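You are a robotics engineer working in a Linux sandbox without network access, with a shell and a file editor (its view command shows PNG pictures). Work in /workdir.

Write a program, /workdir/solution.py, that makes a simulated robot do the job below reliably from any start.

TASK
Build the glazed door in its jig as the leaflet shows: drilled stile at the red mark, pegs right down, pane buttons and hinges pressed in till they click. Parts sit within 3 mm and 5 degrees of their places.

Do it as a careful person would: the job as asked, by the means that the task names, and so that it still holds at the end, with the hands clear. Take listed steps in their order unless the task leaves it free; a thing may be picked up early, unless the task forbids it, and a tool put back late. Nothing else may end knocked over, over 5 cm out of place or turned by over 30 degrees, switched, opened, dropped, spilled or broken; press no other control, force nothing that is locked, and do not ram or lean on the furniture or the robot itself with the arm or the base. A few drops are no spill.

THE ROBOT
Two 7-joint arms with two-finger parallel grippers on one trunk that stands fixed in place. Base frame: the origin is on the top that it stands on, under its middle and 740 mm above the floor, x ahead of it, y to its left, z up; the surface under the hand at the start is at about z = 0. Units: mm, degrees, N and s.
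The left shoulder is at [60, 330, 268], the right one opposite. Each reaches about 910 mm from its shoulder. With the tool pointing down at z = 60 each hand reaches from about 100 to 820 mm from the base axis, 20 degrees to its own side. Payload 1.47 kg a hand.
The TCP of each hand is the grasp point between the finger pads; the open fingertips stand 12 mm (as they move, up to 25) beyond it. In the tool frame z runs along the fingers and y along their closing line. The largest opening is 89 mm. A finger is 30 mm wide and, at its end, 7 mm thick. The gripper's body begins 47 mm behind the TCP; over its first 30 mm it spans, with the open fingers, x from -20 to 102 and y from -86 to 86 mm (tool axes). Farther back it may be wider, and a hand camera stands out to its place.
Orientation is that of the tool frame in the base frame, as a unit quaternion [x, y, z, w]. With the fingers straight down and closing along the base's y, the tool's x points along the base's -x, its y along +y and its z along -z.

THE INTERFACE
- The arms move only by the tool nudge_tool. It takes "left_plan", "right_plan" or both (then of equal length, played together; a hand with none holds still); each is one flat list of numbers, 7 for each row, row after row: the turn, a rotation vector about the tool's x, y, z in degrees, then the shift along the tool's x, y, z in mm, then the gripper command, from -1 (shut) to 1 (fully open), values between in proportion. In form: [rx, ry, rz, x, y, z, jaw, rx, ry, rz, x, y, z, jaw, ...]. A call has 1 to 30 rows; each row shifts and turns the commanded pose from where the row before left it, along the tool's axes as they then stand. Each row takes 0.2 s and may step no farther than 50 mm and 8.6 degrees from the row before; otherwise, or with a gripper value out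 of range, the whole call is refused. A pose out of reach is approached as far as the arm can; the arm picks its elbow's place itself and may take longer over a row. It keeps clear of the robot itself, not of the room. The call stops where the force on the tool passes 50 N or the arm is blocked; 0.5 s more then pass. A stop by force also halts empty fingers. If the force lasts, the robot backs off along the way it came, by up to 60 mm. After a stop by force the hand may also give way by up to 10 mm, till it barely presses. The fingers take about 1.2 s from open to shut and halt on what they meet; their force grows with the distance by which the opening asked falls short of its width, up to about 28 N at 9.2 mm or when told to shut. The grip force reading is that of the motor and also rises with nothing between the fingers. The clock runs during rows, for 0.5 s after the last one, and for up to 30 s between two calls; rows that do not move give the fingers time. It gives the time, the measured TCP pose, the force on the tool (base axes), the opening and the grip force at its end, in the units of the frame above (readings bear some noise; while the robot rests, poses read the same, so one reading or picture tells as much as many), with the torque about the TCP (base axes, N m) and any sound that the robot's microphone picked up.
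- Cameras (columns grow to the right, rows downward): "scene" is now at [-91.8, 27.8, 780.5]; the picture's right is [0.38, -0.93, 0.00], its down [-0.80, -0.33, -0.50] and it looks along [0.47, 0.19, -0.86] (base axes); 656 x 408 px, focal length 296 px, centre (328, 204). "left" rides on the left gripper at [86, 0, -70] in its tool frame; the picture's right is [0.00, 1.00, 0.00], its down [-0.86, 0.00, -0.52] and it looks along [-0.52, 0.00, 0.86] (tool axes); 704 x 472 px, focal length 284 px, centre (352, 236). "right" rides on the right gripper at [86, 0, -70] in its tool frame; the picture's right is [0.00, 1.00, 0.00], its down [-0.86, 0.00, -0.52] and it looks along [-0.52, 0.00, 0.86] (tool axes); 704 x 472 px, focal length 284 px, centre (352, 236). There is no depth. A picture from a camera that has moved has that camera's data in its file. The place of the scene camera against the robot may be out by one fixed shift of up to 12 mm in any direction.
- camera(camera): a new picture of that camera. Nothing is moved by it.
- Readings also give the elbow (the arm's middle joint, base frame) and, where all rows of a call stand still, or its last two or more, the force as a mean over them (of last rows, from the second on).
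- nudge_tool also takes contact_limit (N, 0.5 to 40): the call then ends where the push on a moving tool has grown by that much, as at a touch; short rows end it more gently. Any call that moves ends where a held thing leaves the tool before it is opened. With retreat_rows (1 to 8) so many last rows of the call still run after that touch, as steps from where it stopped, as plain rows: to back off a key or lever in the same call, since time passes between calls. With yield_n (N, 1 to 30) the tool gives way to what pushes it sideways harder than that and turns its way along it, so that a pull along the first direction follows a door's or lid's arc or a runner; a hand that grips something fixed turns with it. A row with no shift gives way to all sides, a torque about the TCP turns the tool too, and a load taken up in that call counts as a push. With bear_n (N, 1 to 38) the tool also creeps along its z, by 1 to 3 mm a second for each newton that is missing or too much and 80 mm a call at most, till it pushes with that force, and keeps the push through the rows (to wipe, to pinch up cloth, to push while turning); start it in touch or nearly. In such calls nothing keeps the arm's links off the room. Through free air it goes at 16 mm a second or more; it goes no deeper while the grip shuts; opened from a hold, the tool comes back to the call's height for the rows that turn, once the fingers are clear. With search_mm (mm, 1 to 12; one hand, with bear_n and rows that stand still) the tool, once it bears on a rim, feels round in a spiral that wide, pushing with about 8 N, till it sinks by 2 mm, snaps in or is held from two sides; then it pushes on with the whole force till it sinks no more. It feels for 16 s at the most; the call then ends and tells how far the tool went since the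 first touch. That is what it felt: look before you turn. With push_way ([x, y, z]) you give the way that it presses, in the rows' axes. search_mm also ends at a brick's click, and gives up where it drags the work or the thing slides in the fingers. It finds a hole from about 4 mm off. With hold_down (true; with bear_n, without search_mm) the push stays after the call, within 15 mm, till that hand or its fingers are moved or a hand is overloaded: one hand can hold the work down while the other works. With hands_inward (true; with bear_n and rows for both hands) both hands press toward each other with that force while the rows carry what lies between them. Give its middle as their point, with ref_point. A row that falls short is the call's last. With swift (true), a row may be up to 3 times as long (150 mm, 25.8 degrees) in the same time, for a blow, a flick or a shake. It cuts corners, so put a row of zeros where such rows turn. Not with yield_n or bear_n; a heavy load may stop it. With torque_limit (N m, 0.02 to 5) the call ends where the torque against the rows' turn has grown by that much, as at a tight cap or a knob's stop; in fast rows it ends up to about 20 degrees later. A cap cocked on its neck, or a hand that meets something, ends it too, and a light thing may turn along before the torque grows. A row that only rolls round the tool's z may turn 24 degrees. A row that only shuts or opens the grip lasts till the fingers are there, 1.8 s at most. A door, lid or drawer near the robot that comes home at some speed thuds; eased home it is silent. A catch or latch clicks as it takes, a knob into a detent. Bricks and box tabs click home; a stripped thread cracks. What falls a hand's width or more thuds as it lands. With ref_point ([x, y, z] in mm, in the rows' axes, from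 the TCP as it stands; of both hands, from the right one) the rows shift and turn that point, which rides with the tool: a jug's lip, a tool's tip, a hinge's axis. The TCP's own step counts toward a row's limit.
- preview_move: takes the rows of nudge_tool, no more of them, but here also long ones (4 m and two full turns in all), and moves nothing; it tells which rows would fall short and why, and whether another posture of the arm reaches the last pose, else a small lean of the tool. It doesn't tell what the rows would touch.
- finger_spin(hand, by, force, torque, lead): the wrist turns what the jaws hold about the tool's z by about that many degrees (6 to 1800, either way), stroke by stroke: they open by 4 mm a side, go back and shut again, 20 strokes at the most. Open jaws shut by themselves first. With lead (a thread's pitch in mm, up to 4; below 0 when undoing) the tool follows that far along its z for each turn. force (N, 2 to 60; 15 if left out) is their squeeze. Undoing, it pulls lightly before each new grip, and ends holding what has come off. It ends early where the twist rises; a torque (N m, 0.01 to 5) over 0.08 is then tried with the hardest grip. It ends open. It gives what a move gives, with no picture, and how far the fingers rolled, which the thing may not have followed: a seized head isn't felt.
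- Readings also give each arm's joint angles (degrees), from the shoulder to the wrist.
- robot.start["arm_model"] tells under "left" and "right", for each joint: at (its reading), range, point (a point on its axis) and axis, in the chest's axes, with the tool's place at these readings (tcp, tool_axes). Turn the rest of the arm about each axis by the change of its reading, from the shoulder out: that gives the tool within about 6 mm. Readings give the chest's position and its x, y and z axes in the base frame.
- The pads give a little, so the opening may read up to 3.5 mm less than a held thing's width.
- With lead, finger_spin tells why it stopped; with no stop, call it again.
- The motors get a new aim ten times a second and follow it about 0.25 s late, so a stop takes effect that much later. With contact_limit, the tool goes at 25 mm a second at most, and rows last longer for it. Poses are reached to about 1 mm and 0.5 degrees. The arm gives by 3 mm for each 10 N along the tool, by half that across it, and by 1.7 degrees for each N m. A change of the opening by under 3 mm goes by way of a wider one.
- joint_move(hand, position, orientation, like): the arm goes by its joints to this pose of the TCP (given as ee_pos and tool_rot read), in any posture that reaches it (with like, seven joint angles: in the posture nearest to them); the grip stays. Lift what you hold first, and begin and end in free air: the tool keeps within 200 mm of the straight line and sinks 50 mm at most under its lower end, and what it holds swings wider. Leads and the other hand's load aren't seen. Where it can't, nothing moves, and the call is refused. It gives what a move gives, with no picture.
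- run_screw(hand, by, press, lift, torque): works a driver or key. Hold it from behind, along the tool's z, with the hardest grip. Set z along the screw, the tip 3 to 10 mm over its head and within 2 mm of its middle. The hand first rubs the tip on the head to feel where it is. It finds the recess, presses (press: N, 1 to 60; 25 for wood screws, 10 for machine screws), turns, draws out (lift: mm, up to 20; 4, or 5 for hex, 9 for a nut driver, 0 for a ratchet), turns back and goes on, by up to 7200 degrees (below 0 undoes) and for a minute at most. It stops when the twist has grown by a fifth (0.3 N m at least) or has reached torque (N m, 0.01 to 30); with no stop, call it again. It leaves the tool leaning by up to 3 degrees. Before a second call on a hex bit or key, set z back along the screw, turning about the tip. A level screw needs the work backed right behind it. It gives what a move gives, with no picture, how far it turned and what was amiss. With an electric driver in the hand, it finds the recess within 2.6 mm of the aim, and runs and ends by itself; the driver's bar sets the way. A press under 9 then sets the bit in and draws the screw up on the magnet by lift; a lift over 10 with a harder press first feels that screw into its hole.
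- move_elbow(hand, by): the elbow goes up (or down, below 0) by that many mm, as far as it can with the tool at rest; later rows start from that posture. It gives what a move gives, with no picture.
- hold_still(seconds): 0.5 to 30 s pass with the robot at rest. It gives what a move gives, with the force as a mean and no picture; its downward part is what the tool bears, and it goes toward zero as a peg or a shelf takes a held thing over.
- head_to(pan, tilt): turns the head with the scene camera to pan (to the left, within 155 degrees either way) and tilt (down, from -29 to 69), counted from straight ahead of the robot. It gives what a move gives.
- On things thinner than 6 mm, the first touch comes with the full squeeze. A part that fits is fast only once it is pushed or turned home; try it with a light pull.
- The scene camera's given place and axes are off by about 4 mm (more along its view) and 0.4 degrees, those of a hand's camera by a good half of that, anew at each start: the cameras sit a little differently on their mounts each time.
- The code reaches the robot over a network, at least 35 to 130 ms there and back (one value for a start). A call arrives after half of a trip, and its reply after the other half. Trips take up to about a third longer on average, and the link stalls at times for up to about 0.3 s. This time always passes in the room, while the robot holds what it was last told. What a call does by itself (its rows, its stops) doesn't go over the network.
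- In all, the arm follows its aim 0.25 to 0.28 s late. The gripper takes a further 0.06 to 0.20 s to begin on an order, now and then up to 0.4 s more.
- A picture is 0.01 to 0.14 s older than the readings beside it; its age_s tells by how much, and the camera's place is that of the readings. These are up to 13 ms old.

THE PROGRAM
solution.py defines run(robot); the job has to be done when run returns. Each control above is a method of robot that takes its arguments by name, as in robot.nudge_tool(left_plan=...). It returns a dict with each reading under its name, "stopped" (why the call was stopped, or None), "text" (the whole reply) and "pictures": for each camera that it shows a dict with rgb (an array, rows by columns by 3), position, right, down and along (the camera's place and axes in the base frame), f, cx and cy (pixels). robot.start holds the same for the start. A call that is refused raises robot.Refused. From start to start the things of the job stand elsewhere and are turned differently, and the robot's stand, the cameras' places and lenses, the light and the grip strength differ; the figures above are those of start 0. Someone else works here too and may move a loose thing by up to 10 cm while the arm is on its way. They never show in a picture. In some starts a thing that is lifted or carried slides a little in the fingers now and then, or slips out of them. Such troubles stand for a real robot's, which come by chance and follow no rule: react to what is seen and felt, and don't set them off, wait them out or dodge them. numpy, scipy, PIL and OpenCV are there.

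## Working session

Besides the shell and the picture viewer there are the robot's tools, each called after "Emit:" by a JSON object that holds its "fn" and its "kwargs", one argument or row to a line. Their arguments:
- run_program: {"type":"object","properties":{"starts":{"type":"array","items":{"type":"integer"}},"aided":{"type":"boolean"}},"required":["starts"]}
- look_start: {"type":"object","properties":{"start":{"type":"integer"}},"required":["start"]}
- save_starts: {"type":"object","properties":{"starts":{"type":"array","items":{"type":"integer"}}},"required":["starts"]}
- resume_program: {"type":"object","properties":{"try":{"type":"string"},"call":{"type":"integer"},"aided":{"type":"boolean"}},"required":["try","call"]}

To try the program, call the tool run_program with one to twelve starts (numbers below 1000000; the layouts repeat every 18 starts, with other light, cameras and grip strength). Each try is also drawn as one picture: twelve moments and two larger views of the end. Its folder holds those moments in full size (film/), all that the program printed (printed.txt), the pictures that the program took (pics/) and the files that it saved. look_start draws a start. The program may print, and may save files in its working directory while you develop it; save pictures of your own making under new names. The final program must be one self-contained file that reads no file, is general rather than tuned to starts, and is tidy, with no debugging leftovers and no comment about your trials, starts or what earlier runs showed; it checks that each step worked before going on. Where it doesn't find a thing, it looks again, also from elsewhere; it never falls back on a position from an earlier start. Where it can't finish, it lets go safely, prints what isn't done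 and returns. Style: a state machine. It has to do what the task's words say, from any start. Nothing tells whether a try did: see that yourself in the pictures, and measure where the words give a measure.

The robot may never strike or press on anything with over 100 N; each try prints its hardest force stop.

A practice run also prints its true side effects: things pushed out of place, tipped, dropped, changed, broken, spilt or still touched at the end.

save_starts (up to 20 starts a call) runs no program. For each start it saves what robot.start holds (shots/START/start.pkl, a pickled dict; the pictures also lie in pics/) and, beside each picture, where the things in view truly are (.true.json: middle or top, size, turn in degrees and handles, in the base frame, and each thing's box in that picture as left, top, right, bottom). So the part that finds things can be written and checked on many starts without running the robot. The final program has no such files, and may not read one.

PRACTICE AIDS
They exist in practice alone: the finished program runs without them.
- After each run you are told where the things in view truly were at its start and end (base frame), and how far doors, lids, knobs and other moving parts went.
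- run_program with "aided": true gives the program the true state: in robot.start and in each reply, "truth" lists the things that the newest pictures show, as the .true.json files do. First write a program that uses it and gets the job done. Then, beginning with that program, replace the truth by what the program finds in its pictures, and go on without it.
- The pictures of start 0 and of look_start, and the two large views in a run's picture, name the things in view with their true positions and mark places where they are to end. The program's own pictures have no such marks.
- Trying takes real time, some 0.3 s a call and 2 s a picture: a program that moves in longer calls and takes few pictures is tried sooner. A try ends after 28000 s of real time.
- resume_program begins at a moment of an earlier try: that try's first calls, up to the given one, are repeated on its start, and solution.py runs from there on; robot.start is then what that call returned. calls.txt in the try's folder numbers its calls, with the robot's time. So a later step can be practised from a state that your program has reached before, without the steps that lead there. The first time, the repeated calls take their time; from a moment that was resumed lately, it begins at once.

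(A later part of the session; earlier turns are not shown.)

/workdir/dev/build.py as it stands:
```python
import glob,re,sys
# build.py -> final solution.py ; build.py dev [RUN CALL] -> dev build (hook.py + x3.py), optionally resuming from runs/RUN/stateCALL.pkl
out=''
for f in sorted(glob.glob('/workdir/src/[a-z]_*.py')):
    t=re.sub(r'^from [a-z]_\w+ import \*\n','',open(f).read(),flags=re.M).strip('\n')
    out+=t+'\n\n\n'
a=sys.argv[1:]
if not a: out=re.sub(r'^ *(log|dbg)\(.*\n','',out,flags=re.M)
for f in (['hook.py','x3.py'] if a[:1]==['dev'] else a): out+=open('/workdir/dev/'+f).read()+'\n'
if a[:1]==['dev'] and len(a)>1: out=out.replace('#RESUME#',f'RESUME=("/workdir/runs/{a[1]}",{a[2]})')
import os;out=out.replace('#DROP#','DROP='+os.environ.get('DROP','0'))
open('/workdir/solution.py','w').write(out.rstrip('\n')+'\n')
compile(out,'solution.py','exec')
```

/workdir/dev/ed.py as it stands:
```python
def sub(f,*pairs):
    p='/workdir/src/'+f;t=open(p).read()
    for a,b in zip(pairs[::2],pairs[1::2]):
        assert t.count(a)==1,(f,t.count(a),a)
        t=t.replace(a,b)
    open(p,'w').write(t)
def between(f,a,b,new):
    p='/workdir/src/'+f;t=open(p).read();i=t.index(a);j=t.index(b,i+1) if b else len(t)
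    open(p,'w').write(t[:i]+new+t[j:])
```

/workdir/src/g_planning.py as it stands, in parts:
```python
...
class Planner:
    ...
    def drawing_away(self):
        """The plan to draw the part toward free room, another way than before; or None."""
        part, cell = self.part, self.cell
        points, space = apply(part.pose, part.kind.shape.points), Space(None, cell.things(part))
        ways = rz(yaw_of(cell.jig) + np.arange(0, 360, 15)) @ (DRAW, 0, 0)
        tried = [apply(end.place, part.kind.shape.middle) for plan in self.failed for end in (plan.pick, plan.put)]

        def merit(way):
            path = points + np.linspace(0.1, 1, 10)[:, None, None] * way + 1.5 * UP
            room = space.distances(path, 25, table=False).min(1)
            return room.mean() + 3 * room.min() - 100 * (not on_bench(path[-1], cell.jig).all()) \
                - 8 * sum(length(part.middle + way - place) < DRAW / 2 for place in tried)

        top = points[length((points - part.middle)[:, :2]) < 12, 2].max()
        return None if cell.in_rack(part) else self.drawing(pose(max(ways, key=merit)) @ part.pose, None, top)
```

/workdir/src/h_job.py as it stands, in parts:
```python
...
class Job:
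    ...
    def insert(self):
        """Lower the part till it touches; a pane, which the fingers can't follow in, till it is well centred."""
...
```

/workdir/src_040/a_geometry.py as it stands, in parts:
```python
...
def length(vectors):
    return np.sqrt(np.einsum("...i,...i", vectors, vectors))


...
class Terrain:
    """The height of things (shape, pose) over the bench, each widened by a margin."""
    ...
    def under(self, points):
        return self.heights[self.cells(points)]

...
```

```bash
cd /workdir && cat src/c_vision.py src/d_finding.py
```

```text
from b_models import *
# --------------------------------------------------------------------------- seeing

FLAT = (20, 20, 0, 0, 0, 20)
FREE = (20, 20, 20, 20, 20, 20)
JIG_SCORE = 0.5


def reported_pose(picture):
    axes = np.stack([picture["right"], picture["down"], picture["along"]], 1)
    return pose(picture["position"], Rotation.from_matrix(axes).as_matrix())


class View:
    """A picture with its camera's pose and, for a hand camera, the tool's and the table's colour."""

    def __init__(self, picture, tool=None, mount=MOUNT, opening=WIDE, table=None):
        self.rgb = np.asarray(picture["rgb"], np.uint8)
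        self.focal, self.table = picture["f"], table
        self.centre = np.array([picture["cx"], picture["cy"]]) - 0.5
        self.tool, self.hand = tool, hand_solids(opening)
        self.pose = reported_pose(picture) if tool is None else tool @ mount
        self._slopes = None

    @property
    def eye(self):
        return self.pose[:3, 3]

    @property
    def slopes(self):
        """Colour gradients along the columns and the rows, evened for the exposure."""
        if self._slopes is None:
            smooth = cv2.GaussianBlur(self.rgb.astype(np.float32), (0, 0), 0.7)
            smooth *= 120 / max(np.percentile(smooth[::8, ::8], 70), 30) / 8
            self._slopes = cv2.Sobel(smooth, -1, 1, 0), cv2.Sobel(smooth, -1, 0, 1)
        return self._slopes

    def from_tool(self):
        """The same view in the tool's frame."""
        view = copy.copy(self)
        view.tool, view.pose = pose(), inverse(self.tool) @ self.pose
        return view

    def project(self, points):
        local = (points - self.eye) @ self.pose[:3, :3]
        return self.centre + self.focal * local[..., :2] / np.maximum(local[..., 2:], 1e-3)

    def on_level(self, pixels, height):
        """Where the pixels' rays meet a level plane."""
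        flat = (np.asarray(pixels, float) - self.centre) / self.focal
        rays = flat @ self.pose[:3, :2].T + self.pose[:3, 2]
        return self.eye + rays * (height - self.eye[2]) / np.minimum(rays[..., 2:], -1e-3)

    def shows(self, points, screens=()):
        """Which points are in the picture and hidden neither by the hand nor by the screens."""
        pixels = self.project(points)
        seen = ((pixels > 4) & (pixels < np.array(self.rgb.shape[1::-1]) - 5)).all(1)
        if self.tool is not None:
            low = np.flatnonzero(seen & (pixels[:, 1] > self.centre[1]))
            into = inverse(self.tool)
            local, eye = apply(into, points[low]), apply(into, self.eye)
            for solid in self.hand:
                seen[low[solid.hides(local, eye, 1.0)]] = False
        for shape, place in screens:
            into = inverse(place)
            seen[seen] = ~shape.hides(apply(into, points[seen]), apply(into, self.eye))
        return seen

    def nearest_edges(self, pixels, normals, spread):
        """For each pixel, the way along its normal to the likeliest edge, and how clear that is."""
        steps = np.arange(-2.5 * spread - 1, 2.5 * spread + 1.1, 0.5)
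        spots = (pixels[:, None] + steps[:, None] * normals[:, None]).astype(np.float32)
        gx, gy = (cv2.remap(slope, spots, None, cv2.INTER_CUBIC) for slope in self.slopes)
        nx, ny = normals.T.astype(np.float32)[:, :, None, None]
        across, along = length(gx * nx + gy * ny), length(gy * nx - gx * ny)
        clear = across ** 2 / (across ** 2 + 25)
        peaks = (across[:, 1:-1] > across[:, :-2]) & (across[:, 1:-1] >= across[:, 2:])
        worth = peaks * ((across > 2 * along) * clear * np.exp(-0.5 * (steps / spread) ** 2))[:, 1:-1]
        rows, best = np.arange(len(pixels)), worth.argmax(1) + 1
        before, here, after = (across[rows, best + k] for k in (-1, 0, 1))
        found = worth.max(1) > 0
        offsets = steps[best] + 0.25 * (before - after) / np.minimum(before - 2 * here + after, -1e-6)
        return np.where(found, offsets, 0), found * clear[rows, best]


class Trace:
    """The edges of one thing that one view shows, ready to be laid over it."""

    def __init__(self, view, shape, place, screens=(), floor=1.0):
        points, ways = shape.edges_from(apply(inverse(place), view.eye))
        above = apply(place, points)[:, 2] > floor
        seen = above & view.shows(apply(place, points), screens)
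        self.view, self.points, self.ways = view, points[seen], ways[seen]
        self.share = seen.sum() / max(above.sum(), 1)

    def compare(self, place, spread):
        """Edge points, pixels moved per mm of their movement, misses in pixels, and weights."""
        view, points = self.view, apply(place, self.points)
        pixels = view.project(points)
        tangents = unit(view.project(apply(place, self.points + 0.1 * self.ways)) - pixels)
        normals = np.c_[-tangents[:, 1], tangents[:, 0]]
        misses, clear = view.nearest_edges(pixels, normals, spread)
        rates = np.c_[normals * view.focal, -(normals * (pixels - view.centre)).sum(1)]
        rates = rates @ view.pose[:3, :3].T / ((points - view.eye) @ view.pose[:3, 2])[:, None]
        return points, rates, misses, clear / (1 + (misses / (0.7 * spread)) ** 2) ** 2


def traces_of(views, shape, place, screens=(), floor=1.0):
    traces = [Trace(view, shape, place, screens, floor) for view in views]
    return [trace for trace in traces if len(trace.points) >= 8]


def motion_rates(points, rates, pivot):
    return np.c_[rates, np.radians(np.cross(points - pivot, rates))]


class Fit:
    """The pose near a guess at which a shape's edges lie best on the views.

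    freedom tells how far the guess may be off in x, y, z and about them; score is the part of
    the edges in view that the pictures bear out, share the most of them that one view shows.
    """

    def __init__(self, shape, guess, views, freedom=FLAT, spreads=(3, 2, 1), screens=(), floor=1.0):
        self.pose, self.score, self.share = guess, 0.0, 0.0
        freedom, change = np.array(freedom, float), np.zeros(6)
        for spread in spreads:
            traces = traces_of(views, shape, self.pose, screens, floor)
            if not traces:
                return
            for _ in range(3):
                points, rates, misses, weights = map(np.concatenate, zip(
                    *(trace.compare(self.pose, spread) for trace in traces)))
                rows = motion_rates(points, rates, self.pose[:3, 3]) * freedom
                weighted = rows.T * weights / spread ** 2
                change += np.linalg.solve(weighted @ rows + np.eye(6), weighted @ misses - change)
                self.pose = moved(guess, change * freedom)
        self.score = np.concatenate([trace.compare(self.pose, 2)[3] for trace in traces]).mean()
        self.share = max(trace.share for trace in traces)


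def best_fit(fits):
    return max(filter(None, fits), key=lambda fit: fit.score, default=None)


def gauge(views, jig, jig_is_rough):
    """The camera's true mount and the fit of the jig, from one hand's views of the empty jig.

    Where each view by itself puts the jig gives a first idea; then all edges are fitted at once.
    """
    freedom = np.r_[(10, 10, 0.2, 0, 0, 5) if jig_is_rough else (0.3, 0.3, 0.2, 0, 0, 0.1),
                    (3, 3, 3, 0.3, 0.3, 0.3)]
    normal, pull = np.eye(12), np.zeros(12)
    for view in views:
        fit = best_fit(Fit(JIG, pose((x, y, 0)) @ jig, [view], (8, 8, 5, 0, 0, 1), (4, 3, 2, 1))
                       for x, y in itertools.product((-7, -2.5, 2.5, 7), repeat=2))
        rows = np.c_[np.eye(3, 6), -view.tool[:3, :3], np.zeros((3, 3))] * freedom
        weighted = rows.T * 4 * fit.share * (fit.score > JIG_SCORE)
        normal, pull = normal + weighted @ rows, pull + weighted @ (fit.pose - jig)[:3, 3]
    change = np.zeros(12)
    for spread in (4, 3, 2, 2, 1, 1, 1, 1):
        change = change + np.linalg.solve(normal, pull)
        place, mount = moved(jig, (change * freedom)[:6]), moved(MOUNT, (change * freedom)[6:])
        normal, pull = np.eye(12), -change
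        for view in views:
            view.pose = view.tool @ mount
        for trace in traces_of(views, JIG, place):
            points, rates, misses, weights = trace.compare(place, spread)
            own = motion_rates(points, rates, trace.view.eye) @ np.kron(np.eye(2), trace.view.tool[:3, :3])
            rows = np.c_[motion_rates(points, rates, place[:3, 3]), -own] * freedom
            weighted = rows.T * weights / (3 * spread) ** 2
            normal, pull = normal + weighted @ rows, pull + weighted @ misses
    return mount, Fit(JIG, place, views, np.zeros(6), (1,))


def find_jig(view):
    """The best fit of the jig that a red strip beside a green bed leads to, or None."""
    red, green, blue = np.moveaxis(view.rgb.astype(float), 2, 0)
    mask = ((red > 1.7 * green) & (green < 1.4 * blue + 8) & (red > 70)).astype(np.uint8)
    count, labels = cv2.connectedComponents(cv2.dilate(mask, np.ones((7, 7))))
    fits = []
    for label in range(1, count):
        pixels = np.argwhere((labels == label) & (mask > 0))[:, ::-1]
        points = view.on_level(pixels, 16)[:, :2]
        middle, size, angle = cv2.minAreaRect(points.astype(np.float32))
        if 150 < max(size) < 210 and min(size) < 40:
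            for yaw in np.array([0, 180]) + angle + (90 if size[0] > size[1] else 0):
                guess = pose((*middle, 0), rz(yaw)) @ pose((-110.5, 0, 0))
                bed = apply(guess, [(70, y, BED) for y in range(-80, 81, 10)])
                columns, rows = view.project(bed[view.shows(bed)]).astype(int).T
                if (green - 0.97 * red)[rows, columns].sum() > 0:
                    fits += [Fit(JIG, guess @ pose((0, y, 0)), [view], (20, 20, 5, 0, 0, 10), (6, 4, 2, 1))
                             for y in (0, -8, 8)]
    return best_fit(fit for fit in fits if fit.share > 0.3 and fit.score > 0.8 * JIG_SCORE)

from c_vision import *
# --------------------------------------------------------------------------- finding the parts

LOOKALIKES = {"wood": "brown", "brown": "wood", "pale": "glass", "glass": "pale"}
FIXTURES = {"wood": [JIG_TIMBER], "brown": [JIG_TIMBER, DOOR_SIDES]}
ASTRAY = [(0, 0, 0), (8, 0, 0), (-8, 0, 0), (0, 8, 0), (0, -8, 0), (0, 0, 7), (0, 0, -7)]


def colours_of(view):
    """Each pixel's redness, yellowness and brightness, as logarithms."""
    red, green, blue = np.moveaxis(np.log(cv2.GaussianBlur(view.rgb.astype(np.float32), (0, 0), 0.9) + 5), 2, 0)
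    return np.dstack([red - green, green - blue, green])


def table_colour(view):
    colours = colours_of(view)
    red, yellow, bright = np.moveaxis(colours, 2, 0)
    return np.median(colours[(red > 0) & (red < 0.24) & (yellow > 0.26) & (bright > 4.3)], 0)


def filled(size, clouds, place, project):
    """The hulls of clouds of points, in a picture whose pixels the function gives for points."""
    image = np.zeros(size, np.uint8)
    for points in clouds:
        corners = np.clip(project(apply(place, points)), -3000, 3000)
        cv2.fillConvexPoly(image, cv2.convexHull(np.round(corners * 16).astype(np.int32)), 1, shift=4)
    return image


def paint(size, shape, place, project):
    return filled(size, [solid.corners for solid in shape.solids], place, project)


def stencil(size, shape, place, project, blur=1):
    """Weights that ask for a colour within a silhouette and against it round about.

    A hinge mirrors the bench, so only its faces that look up count.
    """
    inside = paint(size, shape, place, project)
    core, ring = inside & (1 - grown(1 - inside, 1)), grown(inside, 3 * blur) - grown(inside, blur)
    if shape is HINGES.shape:
        core &= filled(size, [solid.corners[solid.corners @ normal > limit - 0.01] for solid in shape.solids
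                              for normal, limit in zip(solid.normals, solid.limits) if normal @ place[2, :3] > 0.5],
                       place, project)
    return (core / max(core.sum(), 1) - ring / max(ring.sum(), 1)).astype(np.float32) / 2


def on_bench(points, jig, margin=0):
    x, y, _ = apply(inverse(jig), points).T
    return np.min([x - BENCH[0], BENCH[1] - x, y - BENCH[2], BENCH[3] - y], 0) > margin


class Search:
    """Looks for parts in one view: by colour and silhouette first, then by their edges."""

    def __init__(self, view, jig, screens):
        self.view, self.jig, self.screens = view, jig, screens
        rows, columns = self.size = view.rgb.shape[:2]
        points = view.on_level(np.dstack(np.meshgrid(np.arange(1.5, columns, 4), np.arange(1.5, rows, 4))), 10)
        seen = self.covers(points.reshape(-1, 3)).reshape(points.shape[:2])
        self.open = cv2.resize(seen.astype(np.uint8), (columns, rows), interpolation=cv2.INTER_NEAREST)
        red, yellow, bright = np.moveaxis(colours_of(view) - view.table, 2, 0)
        bare = (np.abs(red) < 0.03) & (np.abs(yellow) < 0.08) & (self.open > 0)
        bright = bright - (np.median(bright[bare]) if bare.sum() > 5000 else 0)
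        self.tones = {"wood": (red - 0.15 * yellow > 0.035) & (red - yellow < 0.07),
                      "brown": (red > 0.13) & (bright < -0.7),
                      "pale": (yellow < -0.11) & (red > -0.16) & (red < 0.01),
                      "glass": (red < -0.06) & (bright - 5 * yellow > 1.08)}

    def covers(self, points):
        """Which points are in plain view."""
        away = points - self.view.eye
        seen = length(away[:, :2]) < -2.2 * away[:, 2]
        seen[seen] = self.view.shows(points[seen], self.screens)
        return seen

    def evidence(self, kind, others):
        """1 where the picture has the kind's colour, -1 where not, 0 where that tells nothing."""
        coloured, taken = self.tones[kind.tone], np.zeros(self.size, np.uint8)
        alike = [(part.kind.shape, part.pose) for part in others
                 if part.kind.tone == kind.tone or (part.kind.tone == LOOKALIKES[kind.tone] and part.goal is None)]
        for shape, place in alike + [(shape, self.jig) for shape in FIXTURES.get(kind.tone, ())]:
            if (apply(place, shape.middle) - self.view.eye) @ self.view.pose[:3, 2] > 30:
                taken |= paint(self.size, shape, place, self.view.project)
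        return (np.where(coloured, 1.0 - grown(taken, 2), -1) * self.open).astype(np.float32)

    def matches(self, evidence, pixels, shape, turn, level):
        """Ratings and poses of a shape that lies on a level and covers a blob."""
        eye, step = self.view.eye, max(shape.reach / 36, 0.9)
        height = level - ((shape.corners - shape.middle) @ turn[2]).min()
        blob = self.view.on_level(pixels, height)
        middle = (blob.min(0) + blob.max(0)) / 2
        half = int(1.6 * shape.reach / step)
        play = int(min(np.ptp(blob, axis=0).max() / 2 / step + 4, 110))
        ticks = np.arange(-half - play, half + play + 1) * step
        grid = middle + np.stack(np.meshgrid(ticks, ticks, 0), -1)[:, :, 0]
        patch = cv2.remap(evidence, self.view.project(grid).astype(np.float32), None, cv2.INTER_LINEAR)

        def flatten(points):
            return (eye + (points - eye) * (height - eye[2]) / (points - eye)[:, 2:] - middle)[:, :2] / step + half

        found = []
        for yaw in range(0, 360, 4 if shape.reach > 45 else 12):
            place = pose(middle, rz(yaw) @ turn) @ pose(-shape.middle)
            weights = stencil((2 * half + 1,) * 2, shape, place, flatten)
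            _, rating, _, spot = cv2.minMaxLoc(cv2.matchTemplate(patch, weights, cv2.TM_CCORR))
            found.append((rating, pose((*(np.array(spot) - play) * step, 0)) @ place))
        return [match for k, match in enumerate(found)
                if found[k - 1][0] < match[0] >= found[(k + 1) % len(found)][0]]

    def blobs(self, kind, evidence, least):
        """The patches of a kind's colour that are of about its size, as (spot, pixels)."""
        count, labels, boxes, _ = cv2.connectedComponentsWithStats(
            cv2.morphologyEx((evidence > 0).astype(np.uint8), cv2.MORPH_OPEN, np.ones((3, 3))))
        size = np.prod(np.sort(np.ptp(kind.shape.corners, axis=0))[::2])
        for label in range(1, count):
            left, top, wide, high, area = boxes[label]
            pixels = np.argwhere(labels[top:top + high, left:left + wide] == label)[:, ::-1] + (left, top)
            spot, beside, below = self.view.on_level(pixels.mean(0) + [(0, 0), (1, 0), (0, 1)], 10)
            area = area * length(np.cross(beside - spot, below - spot))
            if least * size < area < 9 * kind.shape.reach ** 2 and on_bench(spot, self.jig, -30):
                yield spot, pixels

    def guesses(self, kind, evidence, pixels, terrain, turns):
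        """Ratings and poses, the best first, in which a part may make up a blob."""
        levels = set(terrain.under(np.array([self.view.on_level(pixels.mean(0), z) for z in (10, 25, 36)])).round())
        levels |= {PANE_REST} if kind is PANES else {0.0}
        return sorted((match for turn in turns for level in levels
                       for match in self.matches(evidence, pixels, kind.shape, turn, level)),
                      key=lambda match: -match[0])

    def colour(self, kind, place, evidence):
        """How well the colours bear out a part in a pose, and how well they could at best."""
        scale = self.view.focal / length(place[:3, 3] - self.view.eye)
        votes = evidence * stencil(self.size, kind.shape, place, self.view.project, round(0.6 + 1.2 * scale))
        return votes.sum(), np.abs(votes).sum()

    def near(self, part, evidence, terrain):
        """The likeliest poses of a part that may have tumbled from where it was last seen."""
        kind, eye = part.kind, self.view.eye
        rated = sorted((match for spot, pixels in self.blobs(kind, evidence, 0.12)
                        if length((spot - part.middle)[:2]) < kind.shape.reach + 70
                        for match in self.guesses(kind, evidence, pixels, terrain, [np.eye(3)] + kind.tumbles)[:16]),
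                       key=lambda match: -match[0])
        guesses = [moved(part.pose, np.array([x, y, 0, 0, 0, yaw])) for x, y, yaw in ASTRAY]
        for _, place in rated[:32]:
            middle = apply(place, kind.shape.middle)
            height = apply(terrain.settled(kind.shape, place), kind.shape.middle)[2]
            guesses.append(pose((middle - eye) * (height - middle[2]) / (middle - eye)[2]) @ place)
        guesses = [part.pose, terrain.settled(kind.shape, part.pose, [0])] + [place for _, place in rated[:10]] \
            + [terrain.settled(kind.shape, guess) for guess in guesses]
        fits = [Fit(kind.shape, guess, [self.view], (20, 20, 4, 8, 8, 20), (6, 3, 2), self.screens, 0.3)
                for guess in guesses]
        found = []
        for fit in sorted(fits, key=lambda fit: -fit.score * min(1, fit.share / 0.6)
                          - self.colour(kind, fit.pose, evidence)[0] / 2):
            if len(found) < 6 and all(max(gap(fit.pose, place)) > 3 for place in found):
                found.append(fit.pose)
        return found

    def judge(self, kind, guess, evidence, least=0.55, clear=1.0):
        """The part near a guess, with its worth: how well both edges and colour bear it out.

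        At least so much of it has to be in view, and edges that score as clear suffice.
        A part in the rack counts for more; there, the pegs are of its colour and only edges tell.
        """
        screens = self.screens + [(JIG_BULK, self.jig)]
        scale = self.view.focal / length(guess[:3, 3] - self.view.eye)
        spreads = (4, 2, 1) if kind.shape.reach * scale > 28 else (2, 1)
        fit = Fit(kind.shape, guess, [self.view], FLAT, spreads, screens)
        if fit.share < least or fit.score < 0.3:
            return None
        colour, at_best = self.colour(kind, fit.pose, evidence)
        if any(gap(fit.pose, self.jig @ home)[0] < 2.5 for home in kind.homes) and fit.pose[2, 2] > 0.99:
            colour = 1.3 if kind is PEGS else 1.3 * colour
        if fit.score < clear and colour < max(least, 0.72 * at_best):
            return None
        if fit.score < clear and kind in (DRILLED_STILE, PLAIN_STILE) and fit.pose[2, 2] > 0.9:
            rims = Fit(CUP_RIMS, fit.pose, [self.view], (1, 1, 0, 0, 0, 0.3), (2,), screens)
            if rims.share < 0.4 or (rims.score > 0.35) != (kind is DRILLED_STILE):
                return None
        return Part(kind, fit.pose, fit.score + colour + fit.share / 2, [self.view])

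    def find(self, kinds, others, tumbled=(BUTTONS,)):
        """The parts of these kinds that the view shows besides the others, the surest first."""
        found, taken = [], np.zeros(self.size, np.uint8)
        for small in (False, True):
            known, seen = others + found, []
            terrain = Terrain([(JIG_BULK, self.jig)] + [(part.kind.shape, part.pose) for part in known])
            for kind in (kind for kind in kinds if kind.round == small):
                evidence = self.evidence(kind, known)
                turns = [np.eye(3)] + (kind.tumbles if kind in tumbled else [])
                guesses = [self.jig @ home for home in kind.homes]
                for _, pixels in self.blobs(kind, evidence, 0.24):
                    rated = self.guesses(kind, evidence, pixels, terrain, turns)
                    guesses += [place for rating, place in rated[:4] if rating > max(0.5, rated[0][0] - 0.12)]
                seen += filter(None, (self.judge(kind, guess, evidence) for guess in guesses))
            for part in sorted(seen, key=lambda part: -part.worth):
                inside = paint(self.size, part.kind.shape, part.pose, self.view.project)
                if (inside & taken).sum() < 0.35 * inside.sum() and not any(map(part.overlaps, others)):
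                    found.append(part)
                    taken |= inside
        return found
```

```bash
cd /workdir && cat src/e_arms.py src/f_cell.py
```

```text
from d_finding import *
# --------------------------------------------------------------------------- the arms

UPPER_ARM = np.array([52.5, 0, 293])
FOREARM = np.array([-77.5, 0, 342.5])
WRIST = np.array([-76, 0, 246.8])
WRIST_LOCK, LOAD_SWAY, NEAR_FOOT = -10.0, 14.0, 215.0
STILL = np.zeros((6, 2))


class Trouble(Exception):
    """A step didn't go as planned."""


class Arm:
    """One arm: its kinematics, its hand and its camera."""

    def __init__(self, robot, side):
        self.robot, self.side = robot, side
        model = robot.start["arm_model"][side]
        self.shoulder = np.array(robot.start["chest position"]) + model["point"][0]
        self.limits = np.array(model["range"]).T
        self.mirror = np.array([-1, 1, -1, 1, -1, 1, -1.0]) if side == "left" else np.ones(7)
        self.mount, self.offsets, self.asked, self.clicks, self.refused = MOUNT, [], WIDE, 0, []
        self.table = table_colour(View(robot.start["pictures"][side]))
        self.note(robot.start)
        self.aim = self.pose

    # ----- kinematics

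    def forward(self, joints):
        """Tool poses, elbows and wrists for rows of joint angles."""
        q = (np.atleast_2d(joints) * self.mirror).T
        upper = rz(q[0]) @ ry(q[1]) @ rz(q[2])
        lower = upper @ ry(q[3])
        last = lower @ rz(q[4]) @ ry(q[5])
        elbows = self.shoulder + upper @ UPPER_ARM
        wrists = elbows + lower @ FOREARM
        tools = np.tile(np.eye(4), (len(elbows), 1, 1))
        tools[:, :3, :3], tools[:, :3, 3] = last @ rz(q[6] + 180), wrists + last @ WRIST
        return tools, elbows, wrists

    def solutions(self, tool):
        """Joint angles that reach a tool pose, for many settings of the last joint."""
        q7 = np.tile(np.arange(-168, 169, 3.0), 2)
        branch = np.repeat(SIDES, len(q7) // 2)
        last = tool[:3, :3] @ rz(-q7 - 180)
        out = tool[:3, 3] - last @ WRIST - self.shoulder
        spans, out = length(out), unit(out)
        a, b = length(UPPER_ARM), length(FOREARM)
        bend = (spans ** 2 - a * a - b * b) / (2 * a * b)
        q4 = atan(UPPER_ARM[0], UPPER_ARM[2]) - atan(FOREARM[0], FOREARM[2]) + acos(bend)
        whole, seen = UPPER_ARM + ry(q4) @ FOREARM, np.einsum("nji,nj->ni", last, out)
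        swing = np.cos(np.radians(q4 - atan(whole[:, 0], whole[:, 2]))) / length(seen[:, ::2])
        q6 = wrap(atan(-seen[:, 0], seen[:, 2]) + branch * acos(swing))
        fifth = last @ ry(-q6)
        hinge = unit(np.cross(out, fifth[:, :, 2]))
        lower = np.stack([np.cross(hinge, fifth[:, :, 2]), hinge, fifth[:, :, 2]], -1)
        upper, twist = lower @ ry(-q4), lower.transpose(0, 2, 1) @ fifth
        q = np.c_[atan(upper[:, 1, 2], upper[:, 0, 2]), acos(upper[:, 2, 2]),
                  atan(upper[:, 2, 1], -upper[:, 2, 0]), q4, atan(twist[:, 1, 0], twist[:, 0, 0]), q6, q7]
        q = q[(bend < 0.975) & (np.abs(swing) < 1)]
        other = wrap(q * (1, -1, 1, 1, 1, 1, 1) + (180, 0, 180, 0, 0, 0, 0))
        q = np.vstack([q, other]) * self.mirror
        return q[((q > self.limits[0] + 3) & (q < self.limits[1] - 3)).all(1)]

    def follow(self, tools):
        """The postures by which the arm follows tool poses from where it is, or None."""
        joints, found = self.joints, []
        marks = np.vstack([150 * np.eye(3), np.zeros(3)])
        for tool in tools:
            for _ in range(4):
                places = carried(self.forward(joints + 0.01 * np.eye(8, 7))[0], marks).reshape(8, -1)
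                miss = apply(tool, marks).ravel() - places[7]
                step = np.linalg.lstsq((places[:7] - places[7]).T / 0.01, miss, rcond=0.01)[0]
                joints = np.clip(joints + np.clip(step, -8, 8), self.limits[0] + 3, self.limits[1] - 3)
            if np.abs(miss).max() > 0.5:
                return None
            found.append(joints)
        return np.array(found)

    def strain(self, joints):
        """How awkward postures are: elbow out to the side, or a joint near its limit."""
        room = np.minimum(joints - self.limits[0], self.limits[1] - joints)
        return ((joints / (250, np.inf, 70, np.inf, 110, np.inf, 400)) ** 2).sum(-1) \
            + 0.5 * np.exp(-(room - 3) / 6).sum(-1) + np.exp(-(joints[..., 3] - 45) / 25)

    def balls(self, joints, opening):
        """Middles and radii of balls that fill the arm and the hand, for rows of joint angles."""
        tools, elbows, wrists = self.forward(joints)
        hand = hand_balls(opening)
        links = [(self.shoulder + elbows) / 2, elbows]
        links += [elbows + part * (wrists - elbows) for part in (0.25, 0.5, 0.75, 1)]
        middles = np.concatenate([np.stack(links, 1), carried(tools, hand[:, :3])], 1)
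        return middles, np.r_[70, 85, 70, 55, 55, 62, hand[:, 3]]

    def body(self, joints, margin):
        """The arm in a posture, as a thing (shape, pose)."""
        middles, radii = self.balls(joints, self.opening)
        tip, axle = self.forward(joints)[0][:, :3, 3], rz(joints[0] * self.mirror[0]) @ (0, 48, 0)
        return Balls(np.vstack([middles[0], tip, self.shoulder + axle, self.shoulder - axle]),
                     np.r_[radii, 55, 55, 55] + margin), pose()

    # ----- calls to the robot

    def note(self, reply):
        def reading(name):
            return np.array(reply[f"{self.side}_{name}"], float)

        self.pose = pose(reading("ee_pos"), Rotation.from_quat(reading("tool_rot")).as_matrix())
        self.joints, self.force = reading("joint angles"), reading("ft_force")
        self.opening = float(reading("grip_width"))
        self.stopped = reply["stopped"]
        self.listen(reply)

    def listen(self, reply):
        heard = reply["text"].partition("heard:")[2].partition("\n")[0]
        self.clicks += "snap" in heard or "click" in heard
        return reply

    def may_take(self, tool, opening):
        """False if the robot finds a tool pose too near the foot of an arm."""
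        way = way_to_foot(tool[:3, 3])
        if length(way) > NEAR_FOOT:
            return True
        step = inverse(self.aim) @ pose(4 * unit(way)) @ tool
        row = np.r_[vector_of(step), step[:3, 3], 2 * min(opening, WIDE) / WIDE - 1].tolist()
        return "no clear posture" not in self.robot.preview_move(**{f"{self.side}_plan": row})["text"]

    def swing(self, joints, tool):
        """Go by the joints to a tool pose."""
        self.note(self.robot.joint_move(
            hand=self.side, position=tool[:3, 3].tolist(), like=joints.tolist(),
            orientation=Rotation.from_matrix(tool[:3, :3]).as_quat().tolist()))
        self.aim = self.pose if self.stopped else tool

    def play(self, rows, **options):
        jaw = 2 * self.asked / WIDE - 1
        plan = [float(value) for row in rows for value in (*row, jaw)]
        self.note(self.robot.nudge_tool(**{f"{self.side}_plan": plan}, **options))

    def slide(self, *targets, pace=15.0, rest=0, **options):
        """Go in straight lines through tool poses, pace mm a row. True if it got there."""
        rows, here = [], self.aim
        for target in targets:
            start, (distance, angle) = here, gap(here, target)
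            count = int(max(distance / pace, angle / 6)) + 1
            for k in range(1, count + 1):
                there = partway(start, target, k / count)
                step, here = inverse(here) @ there, there
                rows.append(np.r_[vector_of(step), step[:3, 3]])
        rows += [np.zeros(6)] * rest
        for first in range(0, len(rows), 30):
            self.play(rows[first:first + 30], **options)
            if self.stopped:
                break
        reached = not self.stopped and max(gap(self.pose, here)) < 4
        self.aim = here if reached else self.pose
        return reached

    def sink(self):
        """Go straight down till something touches."""
        self.slide(raised(self.aim, -self.aim[2, 3]), pace=4, contact_limit=3)

    def bear(self, force, path=STILL, **options):
        """Press straight down, while the tool follows a level path of offsets.

        That leaves the commanded pose unknown, so it is then set to the measured one.
        """
        steps = np.diff(path, axis=0, prepend=0) @ self.aim[:2, :3]
        self.play(np.c_[0 * steps, steps], bear_n=force, push_way=(-self.aim[2, :3]).tolist(), **options)
        self.aim = self.pose
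        self.swing(self.joints, self.pose)

    def grip(self, opening):
        self.asked = float(np.clip(opening, 0, WIDE))
        self.play([np.zeros(6)])

    @property
    def holds(self):
        return self.opening > self.asked + 3

    def view_of(self, picture):
        """The camera's given place is steadier than the tool's, but shifted against it."""
        tool = reported_pose(picture) @ inverse(MOUNT)
        self.offsets.append(self.pose[:3, 3] - tool[:3, 3])
        return View(picture, pose(self.offset) @ tool, self.mount, self.opening, self.table)

    @property
    def offset(self):
        return np.median(self.offsets, 0)

    def look(self):
        return self.view_of(self.listen(self.robot.camera(camera=self.side))["pictures"][self.side])


def way_to_foot(point):
    """The level way from a point to the nearer arm's foot."""
    return min((np.r_[foot - point[:2], 0] for foot in ARM_FEET), key=length)


def carried(tools, points):
    """Points of the tool frame, at each of several tool poses."""
    return points @ tools[:, :3, :3].transpose(0, 2, 1) + tools[:, None, :3, 3]


def level_ways(start, end):
    """Rows of tool poses from one to above another: straight or in a bow, turning either way, early or late."""
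    turn, shift = end[:3, :3] @ start[:3, :3].T, (end - start)[:3, 3] * (1, 1, 0)
    yaw = wrap(2 * atan(*Rotation.from_matrix(turn).as_quat()[2:]))
    tilt = vector_of(rz(-yaw) @ turn)
    for spin, bow, (first, last) in itertools.product(
            (yaw, yaw - np.copysign(360, yaw)), (0, 60, -60, 130, -130, 220, -220), ((0, 1), (0, 0.6), (0.4, 1))):
        count = max(np.hypot(length(shift), 3 * bow) / 20, (abs(spin) + length(tilt)) / (last - first) / 5.9)
        part = np.linspace(0, 1, int(count) + 3)[:, None]
        turned = np.clip((part - first) / (last - first), 0, 1)
        tools = np.tile(start, (len(part), 1, 1))
        tools[:, :3, 3] += part * shift + np.sin(np.pi * part) * bow * unit(np.cross(UP, shift))
        tools[:, :3, :3] = rz(spin * turned[:, 0]) @ turn_of(turned * tilt) @ start[:3, :3]
        yield tools


def pointing(yaw, lean=0.0):
    """The tool's turn with the fingers down, leaning toward yaw, and the camera behind them."""
    return rz(yaw) @ ry(180 - lean)


class Space:
    """The free room for one arm among things (shape, pose)."""

    def __init__(self, arm, things):
        self.arm = arm
        self.things = [(shape, inverse(place)) for shape, place in things]

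    def around(self, point, radius):
        """The same room with only the things near a point."""
        return Space(self.arm, [(shape, inverse(into)) for shape, into in self.things
                                if shape.distance(apply(into, [point]))[0] < radius])

    def distances(self, points, limit=130.0, table=True):
        """How far each point is from the nearest thing or the table, up to the limit."""
        flat = points.reshape(-1, 3)
        least = np.minimum(flat[:, 2], limit) if table else np.full(len(flat), float(limit))
        for shape, into in self.things:
            local = apply(into, flat)
            near = np.flatnonzero(length(local - shape.middle) < shape.reach + limit)
            if len(near):
                least[near] = np.minimum(least[near], shape.distance(local[near]))
        return least.reshape(points.shape[:-1])

    def arm_room(self, joints, opening):
        middles, radii = self.arm.balls(joints, opening)
        return (self.distances(middles[:, 1:]) - radii[1:]).min(1)

    def posture(self, tool, opening, near=None, pull=1 / 400):
        """The easiest clear joint angles for a tool pose and their cost, or None."""
        joints = self.arm.solutions(tool)
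        if not len(joints) or length(tool[:3, 3] - self.arm.shoulder) < 155 \
                or any(np.less(gap(tool, refused), (12, 10)).all() for refused in self.arm.refused):
            return None
        away = np.abs(joints - (self.arm.joints if near is None else near))
        costs = self.arm.strain(joints) + away.max(1) * pull
        order = np.argsort(costs)[:24]
        room = self.arm_room(joints[order], opening)
        costs = np.where(room > 3, costs[order] + 0.5 * np.exp(-np.maximum(room, 0) / 10), np.inf)
        return (joints[order[costs.argmin()]], costs.min()) if costs.min() < np.inf else None

    def rooms(self, joints, load):
        """For rows of joint angles: the room under what the hand carries, round it and round the arm."""
        points = carried(self.arm.forward(joints)[0], np.vstack([finger_points(self.arm.opening)[::3], load]))
        return np.c_[points[..., 2].min(1) / 5.5, self.distances(points, 20).min(1),
                     self.arm_room(joints, self.arm.opening)]

    def passable(self, start, end, load, needed):
        count = int(np.abs((end - start) * (1, 1, 1, 1, 0.7, 0.7, 0.4)).max() / 1.5) + 4
        return (self.rooms(np.linspace(start, end, count), load) > needed).all()

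    def waypoints(self, start, end):
        """Postures to go by: above both ends and between them, and a lattice with the tool down."""
        arm, found = self.arm, []
        first, last = arm.forward([start, end])[0]
        for part, height in itertools.product((0, 0.33, 0.5, 0.67, 1), (130, 190, 280, 400)):
            joints = start + part * (end - start)
            tool, straight = arm.forward(joints)[0][0], partway(first, last, part)
            above = self.posture(raised(tool, height - tool[2, 3]), arm.opening, joints, 1 / 20)
            found += [above[0]] if above else []
            others = arm.solutions(raised(straight, height - straight[2, 3]))
            others = others[arm.strain(others) < arm.strain(np.array([start, end])).max() + 0.5]
            while len(others):
                found.append(others[arm.strain(others).argmin()])
                others = others[np.abs(others - found[-1]).max(1) > 28]
        for heading, (shoulder, elbow), roll in itertools.product(
                range(-90, 106, 15), ((-60, 150), (-50, 125), (-40, 150), (-25, 120), (-15, 140), (5, 105)),
                (start[6], (start[6] + end[6]) / 2, end[6])):
            found.append([heading, shoulder, 0, elbow, 0, 180 - shoulder - elbow, roll])
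        found = np.array(found, float)
        return found[(np.abs(found[:, 5] - WRIST_LOCK) > 20) | (np.abs(found[:, 4]) < 25)]

    def legs(self, nodes, sway):
        """The costs of going from each posture to each other; 0 where the tool would stray or sway too far."""
        ends, direct = self.arm.forward(nodes)[0], np.ones((len(nodes),) * 2, bool)
        for part in (0.5, 0.28):
            a, b = np.nonzero(direct)
            tools = self.arm.forward(nodes[a] + part * (nodes[b] - nodes[a]))[0]
            straight = ends[a] + part * (ends[b] - ends[a])
            direct[a, b] = (length((tools - straight)[:, :3, 3]) < 165) \
                & (tools[:, 2, 3] > np.minimum(ends[a, 2, 3], ends[b, 2, 3]) - 38) \
                & (acos((tools[:, :3, 2] * unit(straight[:, :3, 2])).sum(1)) < sway)
        return (direct & direct.T) * (length((nodes[:, None] - nodes) * (1, 1, 1, 1, 0.5, 0.5, 0.3)) + 25)

    def route(self, end, load, barred):
        """Postures that lead to the end posture without touching anything, by none of the barred legs."""
        ends = np.array([self.arm.joints, end])
        needed = np.minimum(self.rooms(ends, load).min(0) - 1, 12)
        for detour in (False, True):
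            nodes = np.vstack([ends, self.waypoints(*ends)]) if detour else ends
            nodes = nodes[(self.rooms(nodes, load) > needed).all(1)]
            costs = self.legs(nodes, LOAD_SWAY if len(load) else 180)
            for leg in barred:
                costs[np.ix_(*(np.abs(nodes - posture).max(1) < 12 for posture in leg[::-1]))] = 0
            for _ in range(2000):
                before, path = dijkstra(costs, indices=1, return_predecessors=True)[1], [0]
                while path[-1] > 1 or len(path) == 1:
                    path.append(before[path[-1]])
                if path[-1] < 0:
                    break
                blocked = next((leg for leg in zip(path, path[1:])
                                if not self.passable(*nodes[list(leg)], load, needed)), None)
                if blocked is None:
                    return list(nodes[path[1:]])
                costs[blocked] = costs[blocked[::-1]] = 0
        return None
from e_arms import *
# --------------------------------------------------------------------------- both arms at the bench

NO_LOAD = np.zeros((0, 3))
PARKED = np.array([0, -45, 0, 90, 0, 135, 0.0])
LYING_HEIGHT, HEADROOM, HIGHEST_LIFT = 18.0, 10.0, 110.0
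ALL_ROUND = np.arange(0, 360, 30)
STEEP, SLANTING = (-15, 0, 15, 30), (12, 25, 0, 40)


class Cell:
    """The two arms, the jig and the parts found so far; moves the arms among them."""

    def __init__(self, robot):
        self.robot = robot
        self.arms = [Arm(robot, "left"), Arm(robot, "right")]
        self.jig, self.parts, self.parked = None, [], set()

    def other(self, arm):
        return self.arms[arm is self.arms[0]]

    def walls(self):
        return [(LEAFLET, self.jig @ LEAFLET_IN_JIG), (WALL, self.jig)]

    def screens(self):
        return self.walls() + [(TRUNK, pose())]

    def low_things(self, without=None):
        return [(JIG_BULK, self.jig)] + [(part.kind.shape, part.pose) for part in self.parts if part is not without]

    def things(self, without=None):
        return self.low_things(without) + self.screens()

    # ----- moving

    def travel(self, arm, joints, tool=None, part=None, load=NO_LOAD):
        """Bring an arm, with the part that it carries, into a posture. False if there is no way."""
        tool = arm.forward(joints)[0][0] if tool is None else tool
        other = self.other(arm)
        space = Space(arm, self.things(part) + [other.body(other.joints, 25)])
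        barred = []
        while len(barred) < 10 and sum((leg[1] == joints).all() for leg in barred) < 2 + bool(part):
            way = space.route(joints, load, barred)
            if way is None:
                break
            try:
                for posture in way:
                    leg = arm.joints, posture
                    arm.swing(posture, tool if posture is way[-1] else arm.forward(posture)[0][0])
                    if arm.stopped:
                        raise Trouble(f"the {arm.side} arm was stopped on its way: {arm.stopped}")
                return True
            except self.robot.Refused:
                barred.append(leg)
        arm.refused.append(tool)
        return False

    def lifts(self, tools, load, terrain):
        """How far tool poses have to rise for their load to pass just over everything."""
        points = carried(tools, load)
        return (np.maximum(terrain.under(points), LYING_HEIGHT) + HEADROOM - points[..., 2]).max(1)

    def glide(self, arm, end, load, terrain):
        """Carry a load low and slowly, so that a slip does little harm. False if there is no such way."""
        other = self.other(arm)
        space = Space(arm, self.walls() + [other.body(other.joints, 25)])

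        def risk(tools):
            return (6 + terrain.under(carried(tools, load)).mean(1)).sum() + 3 * self.lifts(tools, load, terrain).max()

        for tools in sorted(level_ways(arm.aim, end), key=risk):
            lifts, apart = self.lifts(tools, load, terrain), np.abs(np.subtract(*np.indices([len(tools)] * 2)))
            humps = np.clip(lifts - lifts[[0, -1]].max(), 0, HEADROOM)
            tools[:, 2, 3] += (lifts + humps - 12 * np.maximum(apart - 1, 0)).max(1)
            joints = arm.follow([*tools, end]) if lifts.max() < HIGHEST_LIFT else None
            if joints is not None and space.arm_room(joints, arm.opening).min() > 0:
                log('  predicted', joints[-2].round(), len(tools), lifts.max().round())
                reached = arm.slide(*tools, pace=30, rest=2)
                if arm.stopped:
                    raise Trouble(f"the {arm.side} arm was stopped on its way: {arm.stopped}")
                return reached
        return False

    def park(self, *arms):
        """Fold arms up above their own feet."""
        for arm in arms:
            if arm not in self.parked and self.travel(arm, PARKED):
                self.parked.add(arm)

    def take_turn(self, arm):
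        self.park(self.other(arm))
        self.parked.discard(arm)

    def space(self, arm, without=None):
        """The room that an arm has while the other one is parked."""
        return Space(arm, self.things(without) + [self.other(arm).body(PARKED, 30)])

    # ----- looking

    def viewpoints(self, arm, target, distance, yaws, leans):
        """Postures, cheapest first, from which the hand camera has the target above the fingers."""
        space, found = self.space(arm), []
        sight = apply(MOUNT, distance * unit(np.array([0, -0.25, 1])))
        for yaw, lean in itertools.product(yaws, leans):
            tool = pose(target, pointing(yaw, lean)) @ pose(-sight)
            posture = space.posture(tool, WIDE)
            if posture and space.distances(apply(tool, finger_points(WIDE)), 20).min() > 15 and not any(
                    shape.hides(apply(inverse(place), [target + 10 * UP]), (inverse(place) @ tool @ MOUNT)[:3, 3])
                    for shape, place in self.screens()):
                found.append((posture[1] + abs(lean - leans[0]) / 40, posture[0]))
        return sorted(found, key=lambda entry: entry[0])

    def aim_camera(self, target, distance, arms=None, yaws=ALL_ROUND, leans=STEEP):
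        """Point one of the hand cameras at the target; gives that arm, or None."""
        choices = [(cost + 0.6 * (arm in self.parked), arm, joints) for arm in arms or self.arms
                   for cost, joints in self.viewpoints(arm, target, distance, yaws, leans)[:3]]
        for _, arm, joints in sorted(choices, key=lambda choice: choice[0]):
            self.take_turn(arm)
            if self.travel(arm, joints):
                return arm
        return None

    def search(self, arm):
        """Take a picture with an arm's camera, to look for parts in it."""
        other = self.other(arm)
        return Search(arm.look(), self.jig, self.screens() + [other.body(other.joints, 0)])

    def look_at(self, target, distance, yaws=ALL_ROUND, leans=STEEP):
        arm = self.aim_camera(target, distance, None, yaws, leans)
        return arm and self.search(arm)

    def look_twice(self, target, distance):
        """Up to two searches of the same spot, from well apart."""
        first = self.look_at(target, distance, leans=SLANTING)
        second = first and self.look_at(
            target, distance, yaw_of(first.view.tool) + np.arange(-100, 101, 20), SLANTING)
        return [search for search in (first, second or self.look_at(target, distance)) if search]

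    def calibrate(self, arm, first):
        """Find how the arm's camera really sits, from pictures of the jig from all sides."""
        pictures = []
        for yaw, distance, leans in ((0, 250, STEEP), (90, 175, SLANTING), (180, 210, STEEP),
                                     (270, 175, SLANTING), (45, 320, STEEP), (315, 320, STEEP)):
            away = self.jig[:3, 3] - arm.shoulder
            yaws = atan(away[1], away[0]) + arm.mirror[0] * (yaw + np.array([25, 45, 65]))
            if len(pictures) < 4 and self.aim_camera(apply(self.jig, (0, 0, BED)), distance, [arm], yaws, leans):
                pictures.append(self.robot.camera(camera=arm.side)["pictures"][arm.side])
                arm.view_of(pictures[-1])
        pictures.append(self.robot.start["pictures"][arm.side])
        views = [View(picture, pose(arm.offset) @ reported_pose(picture) @ inverse(MOUNT))
                 for picture in pictures]
        arm.mount, jig = gauge(views, self.jig, first)
        log('GAUGE', arm.side, P(jig.pose), jig.score, (arm.mount - MOUNT)[:3, 3])
        if jig.score < JIG_SCORE:
            raise Trouble(f"the {arm.side} camera's views of the jig don't agree")
        if first:
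            self.jig = raised(jig.pose, -jig.pose[2, 3])

    # ----- keeping track of the parts

    def missing(self):
        return [kind for kind in STEPS if sum(part.kind is kind for part in self.parts) < len(kind.goals)]

    def survey(self, around, distance, tumbled):
        """Look over the bench, outward from a point, until no part is missing."""
        kinds, known, sightings = self.missing(), list(self.parts), []
        grid = np.meshgrid(np.arange(BENCH[0] + 60, BENCH[1], 40), np.arange(BENCH[2] + 20, BENCH[3], 40), 10)
        unseen = apply(self.jig, np.stack(grid, -1).reshape(-1, 3))
        unseen = unseen[Space(None, self.screens()).distances(unseen) > 9]
        while len(unseen) > 3 and self.missing():
            crowds = np.exp(-(length(unseen[:, None] - unseen) / (0.45 * distance)) ** 2)
            hand = min(self.arms, key=lambda arm: arm in self.parked).shoulder
            best = (crowds @ np.exp(-length(unseen - around) / 300 - length(unseen - hand) / 500)).argmax()
            search, done = self.look_at(unseen[best], distance), crowds[best] > 0.8
            if search:
                sightings += search.find(kinds, known, tumbled)
                done |= (crowds[best] > 0.05) & np.all(
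                    [search.covers(unseen + (a * 25, b * 25, 0)) for a, b in CORNERS], 0)
            unseen = unseen[~done]
            self.adopt(known, sightings, len(unseen) <= 3)
            log('SURVEY', len(unseen), [k.name for k in self.missing()])

    def adopt(self, known, sightings, last):
        """Take the surest sightings for the parts; once all seem there, inspect the doubtful ones."""
        while True:
            self.parts = list(known)
            for part in sorted(sightings, key=lambda part: -part.worth):
                if part.kind in self.missing() and not any(new.explains(part) for new in self.parts[len(known):]):
                    self.parts.append(part)
            doubtful = [part for part in self.parts if part.worth < SURE and not self.in_rack(part)]
            if not doubtful or (self.missing() and not last):
                return
            if not self.inspect(doubtful[0]):
                sightings.remove(doubtful[0])

    def inspect(self, part):
        """Find from two close views just how a part lies. False if it isn't there."""
        return self.locate(part, self.look_twice(part.middle * (1, 1, 0.5), 180 + part.kind.shape.reach))

    def locate(self, part, searches):
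        kind, others = part.kind, [other for other in self.parts if other is not part]
        views, screens = [search.view for search in searches], self.things(part)
        terrain = Terrain(self.low_things(part))
        evidence = {search: search.evidence(kind, others) for search in searches}
        dbg(views, [part], others, self.jig)

        def worth(fit):
            if any(map(Part(kind, fit.pose).overlaps, others)) or apply(fit.pose, kind.shape.corners)[:, 2].min() < -3:
                return 0.0
            colour = np.mean([search.colour(kind, fit.pose, evidence[search])[0] for search in searches])
            return fit.score * min(1, fit.share / 0.5) + colour / 2

        guesses = [pose(depth * unit(place[:3, 3] - search.view.eye)) @ place for search in searches
                   for place in search.near(part, evidence[search], terrain) for depth in (0, -7, 7)]
        best = max((Fit(kind.shape, guess, views, FREE, (4, 2, 1), screens) for guess in guesses),
                   key=worth, default=None)
        log('INSPECT', kind.name, part.middle.round(), '%.2f' % part.worth, '->', best and (apply(best.pose, kind.shape.middle).round(1).tolist(), 'tilt %.0f %.2f %.2f' % (acos(best.pose[2, 2]), best.score, worth(best))))
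        if best is None or worth(best) < 0.66:
            return False
        if acos(best.pose[2, 2]) < 3 - kind.shape.reach / 65:
            height = best.pose[2, 3] * (best.pose[2, 3] > 1.2)
            best = Fit(kind.shape, pose((*best.pose[:2, 3], height), rz(yaw_of(best.pose))), views, FLAT,
                       (2, 1), screens)
        part.pose, part.views, part.worth = best.pose, views, INSPECTED
        if kind.round:
            x, y, z = part.pose[:3, 2]
            part.pose = pose(part.pose[:3, 3], rz(atan(x, -y)) @ rx(acos(z)))
        return True

    def in_rack(self, part):
        return part.level and any(gap(part.pose, self.jig @ home)[0] < 2.5 for home in part.kind.homes)
```

```bash
cd /workdir && python3 - <<'E'
import sys;sys.path.insert(0,'dev')
from ed import *
sub('g_planning.py',"top = points[length((points - part.middle)[:, :2]) < 12, 2].max()","top = Terrain([(part.kind.shape, part.pose)], 6).under(part.middle)")
E
python3 dev/build.py dev 042_start79 682
```

```text
(no output)
```

Emit:
{"fn": "resume_program", "kwargs": {
  "try": "042_start79",
  "call": 682
}}

```text
start 79: the program ran to its end; ended at 1368 s after 173 calls; force stops 0; side effects: none; picture: runs/044_start79/film.png
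truly, at the start (base frame, mm): drilled hinge stile middle [378.0, -159.0, 9.0], turned 45.0 degrees; plain stile middle [318.0, -97.0, 9.0], turned 47.0 degrees; door rail middle [100.0, -91.0, 9.0], turned -149.0 degrees; door rail middle [243.0, -444.0, 9.0], turned 143.0 degrees; long glazing bar middle [784.0, -482.0, 9.0], turned -56.0 degrees; short glazing bar middle [908.0, -353.0, 9.0], turned -178.0 degrees; corner peg middle [518.0, -108.0, 21.0], turned -45.0 degrees; frosted pane middle [623.0, -570.0, 16.0], turned -41.0 degrees; corner peg middle [548.0, -138.0, 21.0], turned -45.0 degrees; frosted pane middle [715.0, -659.0, 16.0], turned -44.0 degrees; corner peg middle [578.0, -168.0, 21.0], turned -45.0 degrees; frosted pane middle [679.0, -514.0, 16.0], turned -53.0 degrees; corner peg middle [607.0, -197.0, 21.0], turned -45.0 degrees; frosted pane middle [782.0, -602.0, 16.0], turned -51.0 degrees; pane button middle [621.0, -247.0, 10.0], turned -110.0 degrees; pane button middle [667.0, -257.0, 17.0], turned -45.0 degrees
truly, at the end (base frame, mm): drilled hinge stile middle [564.0, -271.0, 21.0], turned -45.0 degrees; plain stile middle [455.0, -380.0, 21.0], turned 135.0 degrees; door rail middle [592.0, -408.0, 21.0], turned -135.0 degrees; door rail middle [427.0, -242.0, 21.0], turned 45.0 degrees; long glazing bar middle [509.0, -325.0, 21.0], turned -45.0 degrees; short glazing bar middle [509.0, -325.0, 21.0], turned 45.0 degrees; frosted pane middle [523.0, -386.0, 27.0], turned -45.0 degrees; frosted pane middle [451.0, -312.0, 27.0], turned -45.0 degrees; frosted pane middle [496.0, -266.0, 27.0], turned -45.0 degrees; frosted pane middle [569.0, -339.0, 27.0], turned -45.0 degrees; pane button middle [456.0, -227.0, 33.0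], turned 15.0 degrees; pane button middle [411.0, -272.0, 33.0], turned 30.0 degrees; cup hinge middle [525.0, -222.0, 49.0], turned -45.0 degrees; cup hinge middle [612.0, -310.0, 49.0], turned -45.0 degrees
```

```bash
cd /workdir && grep -E "STATE|TROUBLE|INSPECT|PLACED" runs/044_start79/log.txt | head -24 | cut -c1-150; grep -A14 "STATE draw_away" runs/044_start79/log.txt | head -16 | cut -c1-170; grep -c PLACED runs/044_start79/log.txt;  cat runs/044_start79/printed.txt | head
```

```text
STATE find_parts 683
STATE choose 683
STATE draw_away 683
STATE recover 690
STATE back_off 690
STATE look_again 692
INSPECT pane [ 409. -492.    8.] 3.00 -> ([419.0, -486.0, 1.7], 'tilt 0 0.94 1.42')
STATE find_parts 696
STATE choose 696
STATE approach 696 pane right [10.  0. 24.] lean 8 cost 1.9 
STATE pick 700
STATE carry 704
STATE line_up 706
STATE insert 708
STATE let_go 710
STATE press 712
STATE check 720
PLACED pane [-1.  -0.8  0. ] r[0.  0.  0.3] 0.72 1.00
STATE choose 721
STATE approach 721 pane button right [-0.  0. 36.] lean 0 cost 1.0 
STATE pick 725
STATE carry 729
STATE line_up 731
STATE insert 733
STATE draw_away 683
  #684 t1088.4 r5 nudge r [437.6, -472.0, 187.8] F [-0.6, -0.1, 0.3] w 0.0   
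  #685 t1089.7 r7 joint r [438.4, -452.4, 99.7] F [0.1, 0.4, 0.8] w 0.0 [ -1   2 -20 137  12  48  45]  
  #686 t1091.3 r8 nudge r [438.8, -452.0, 59.6] F [-1.8, 0.2, -0.4] w 0.0   
  #687 t1093.4 r11 nudge r [438.5, -451.0, 37.5] F [0.8, -0.8, -0.1] w 0.0  {'contact_limit': 3} stopped in row 7 (right hand): the force on the tool changed by as much a
  #688 t1098.0 r18 nudge r [408.4, -483.5, 30.5] F [1.0, -0.4, 3.0] w 0.0 [ -6  11 -20 141  19  37  33] {'bear_n': 4} 
  #689 t1098.7 r19 joint r [408.0, -483.5, 30.5] F [-1.3, -0.1, 1.0] w 0.0 [ -6  11 -20 141  19  37  33]  
  #690 t1100.9 r21 nudge r [408.2, -484.0, 93.2] F [0.4, -0.7, -1.4] w 0.0   
STATE recover 690
STATE back_off 690
  #691 t1102.1 r22 nudge r [408.2, -483.9, 93.1] F [0.4, -0.6, -0.3] w 8.1   
  #692 t1103.2 r23 nudge r [408.0, -483.6, 105.2] F [0.4, 0.0, -0.3] w 8.1   
STATE look_again 692
  #693 t1104.7 r25 joint r [416.9, -505.7, 158.2] F [0.0, 0.8, 0.0] w 8.1 [ -6  -1 -23 129   7  63  27]  
  #694 pic 0 right
7
```

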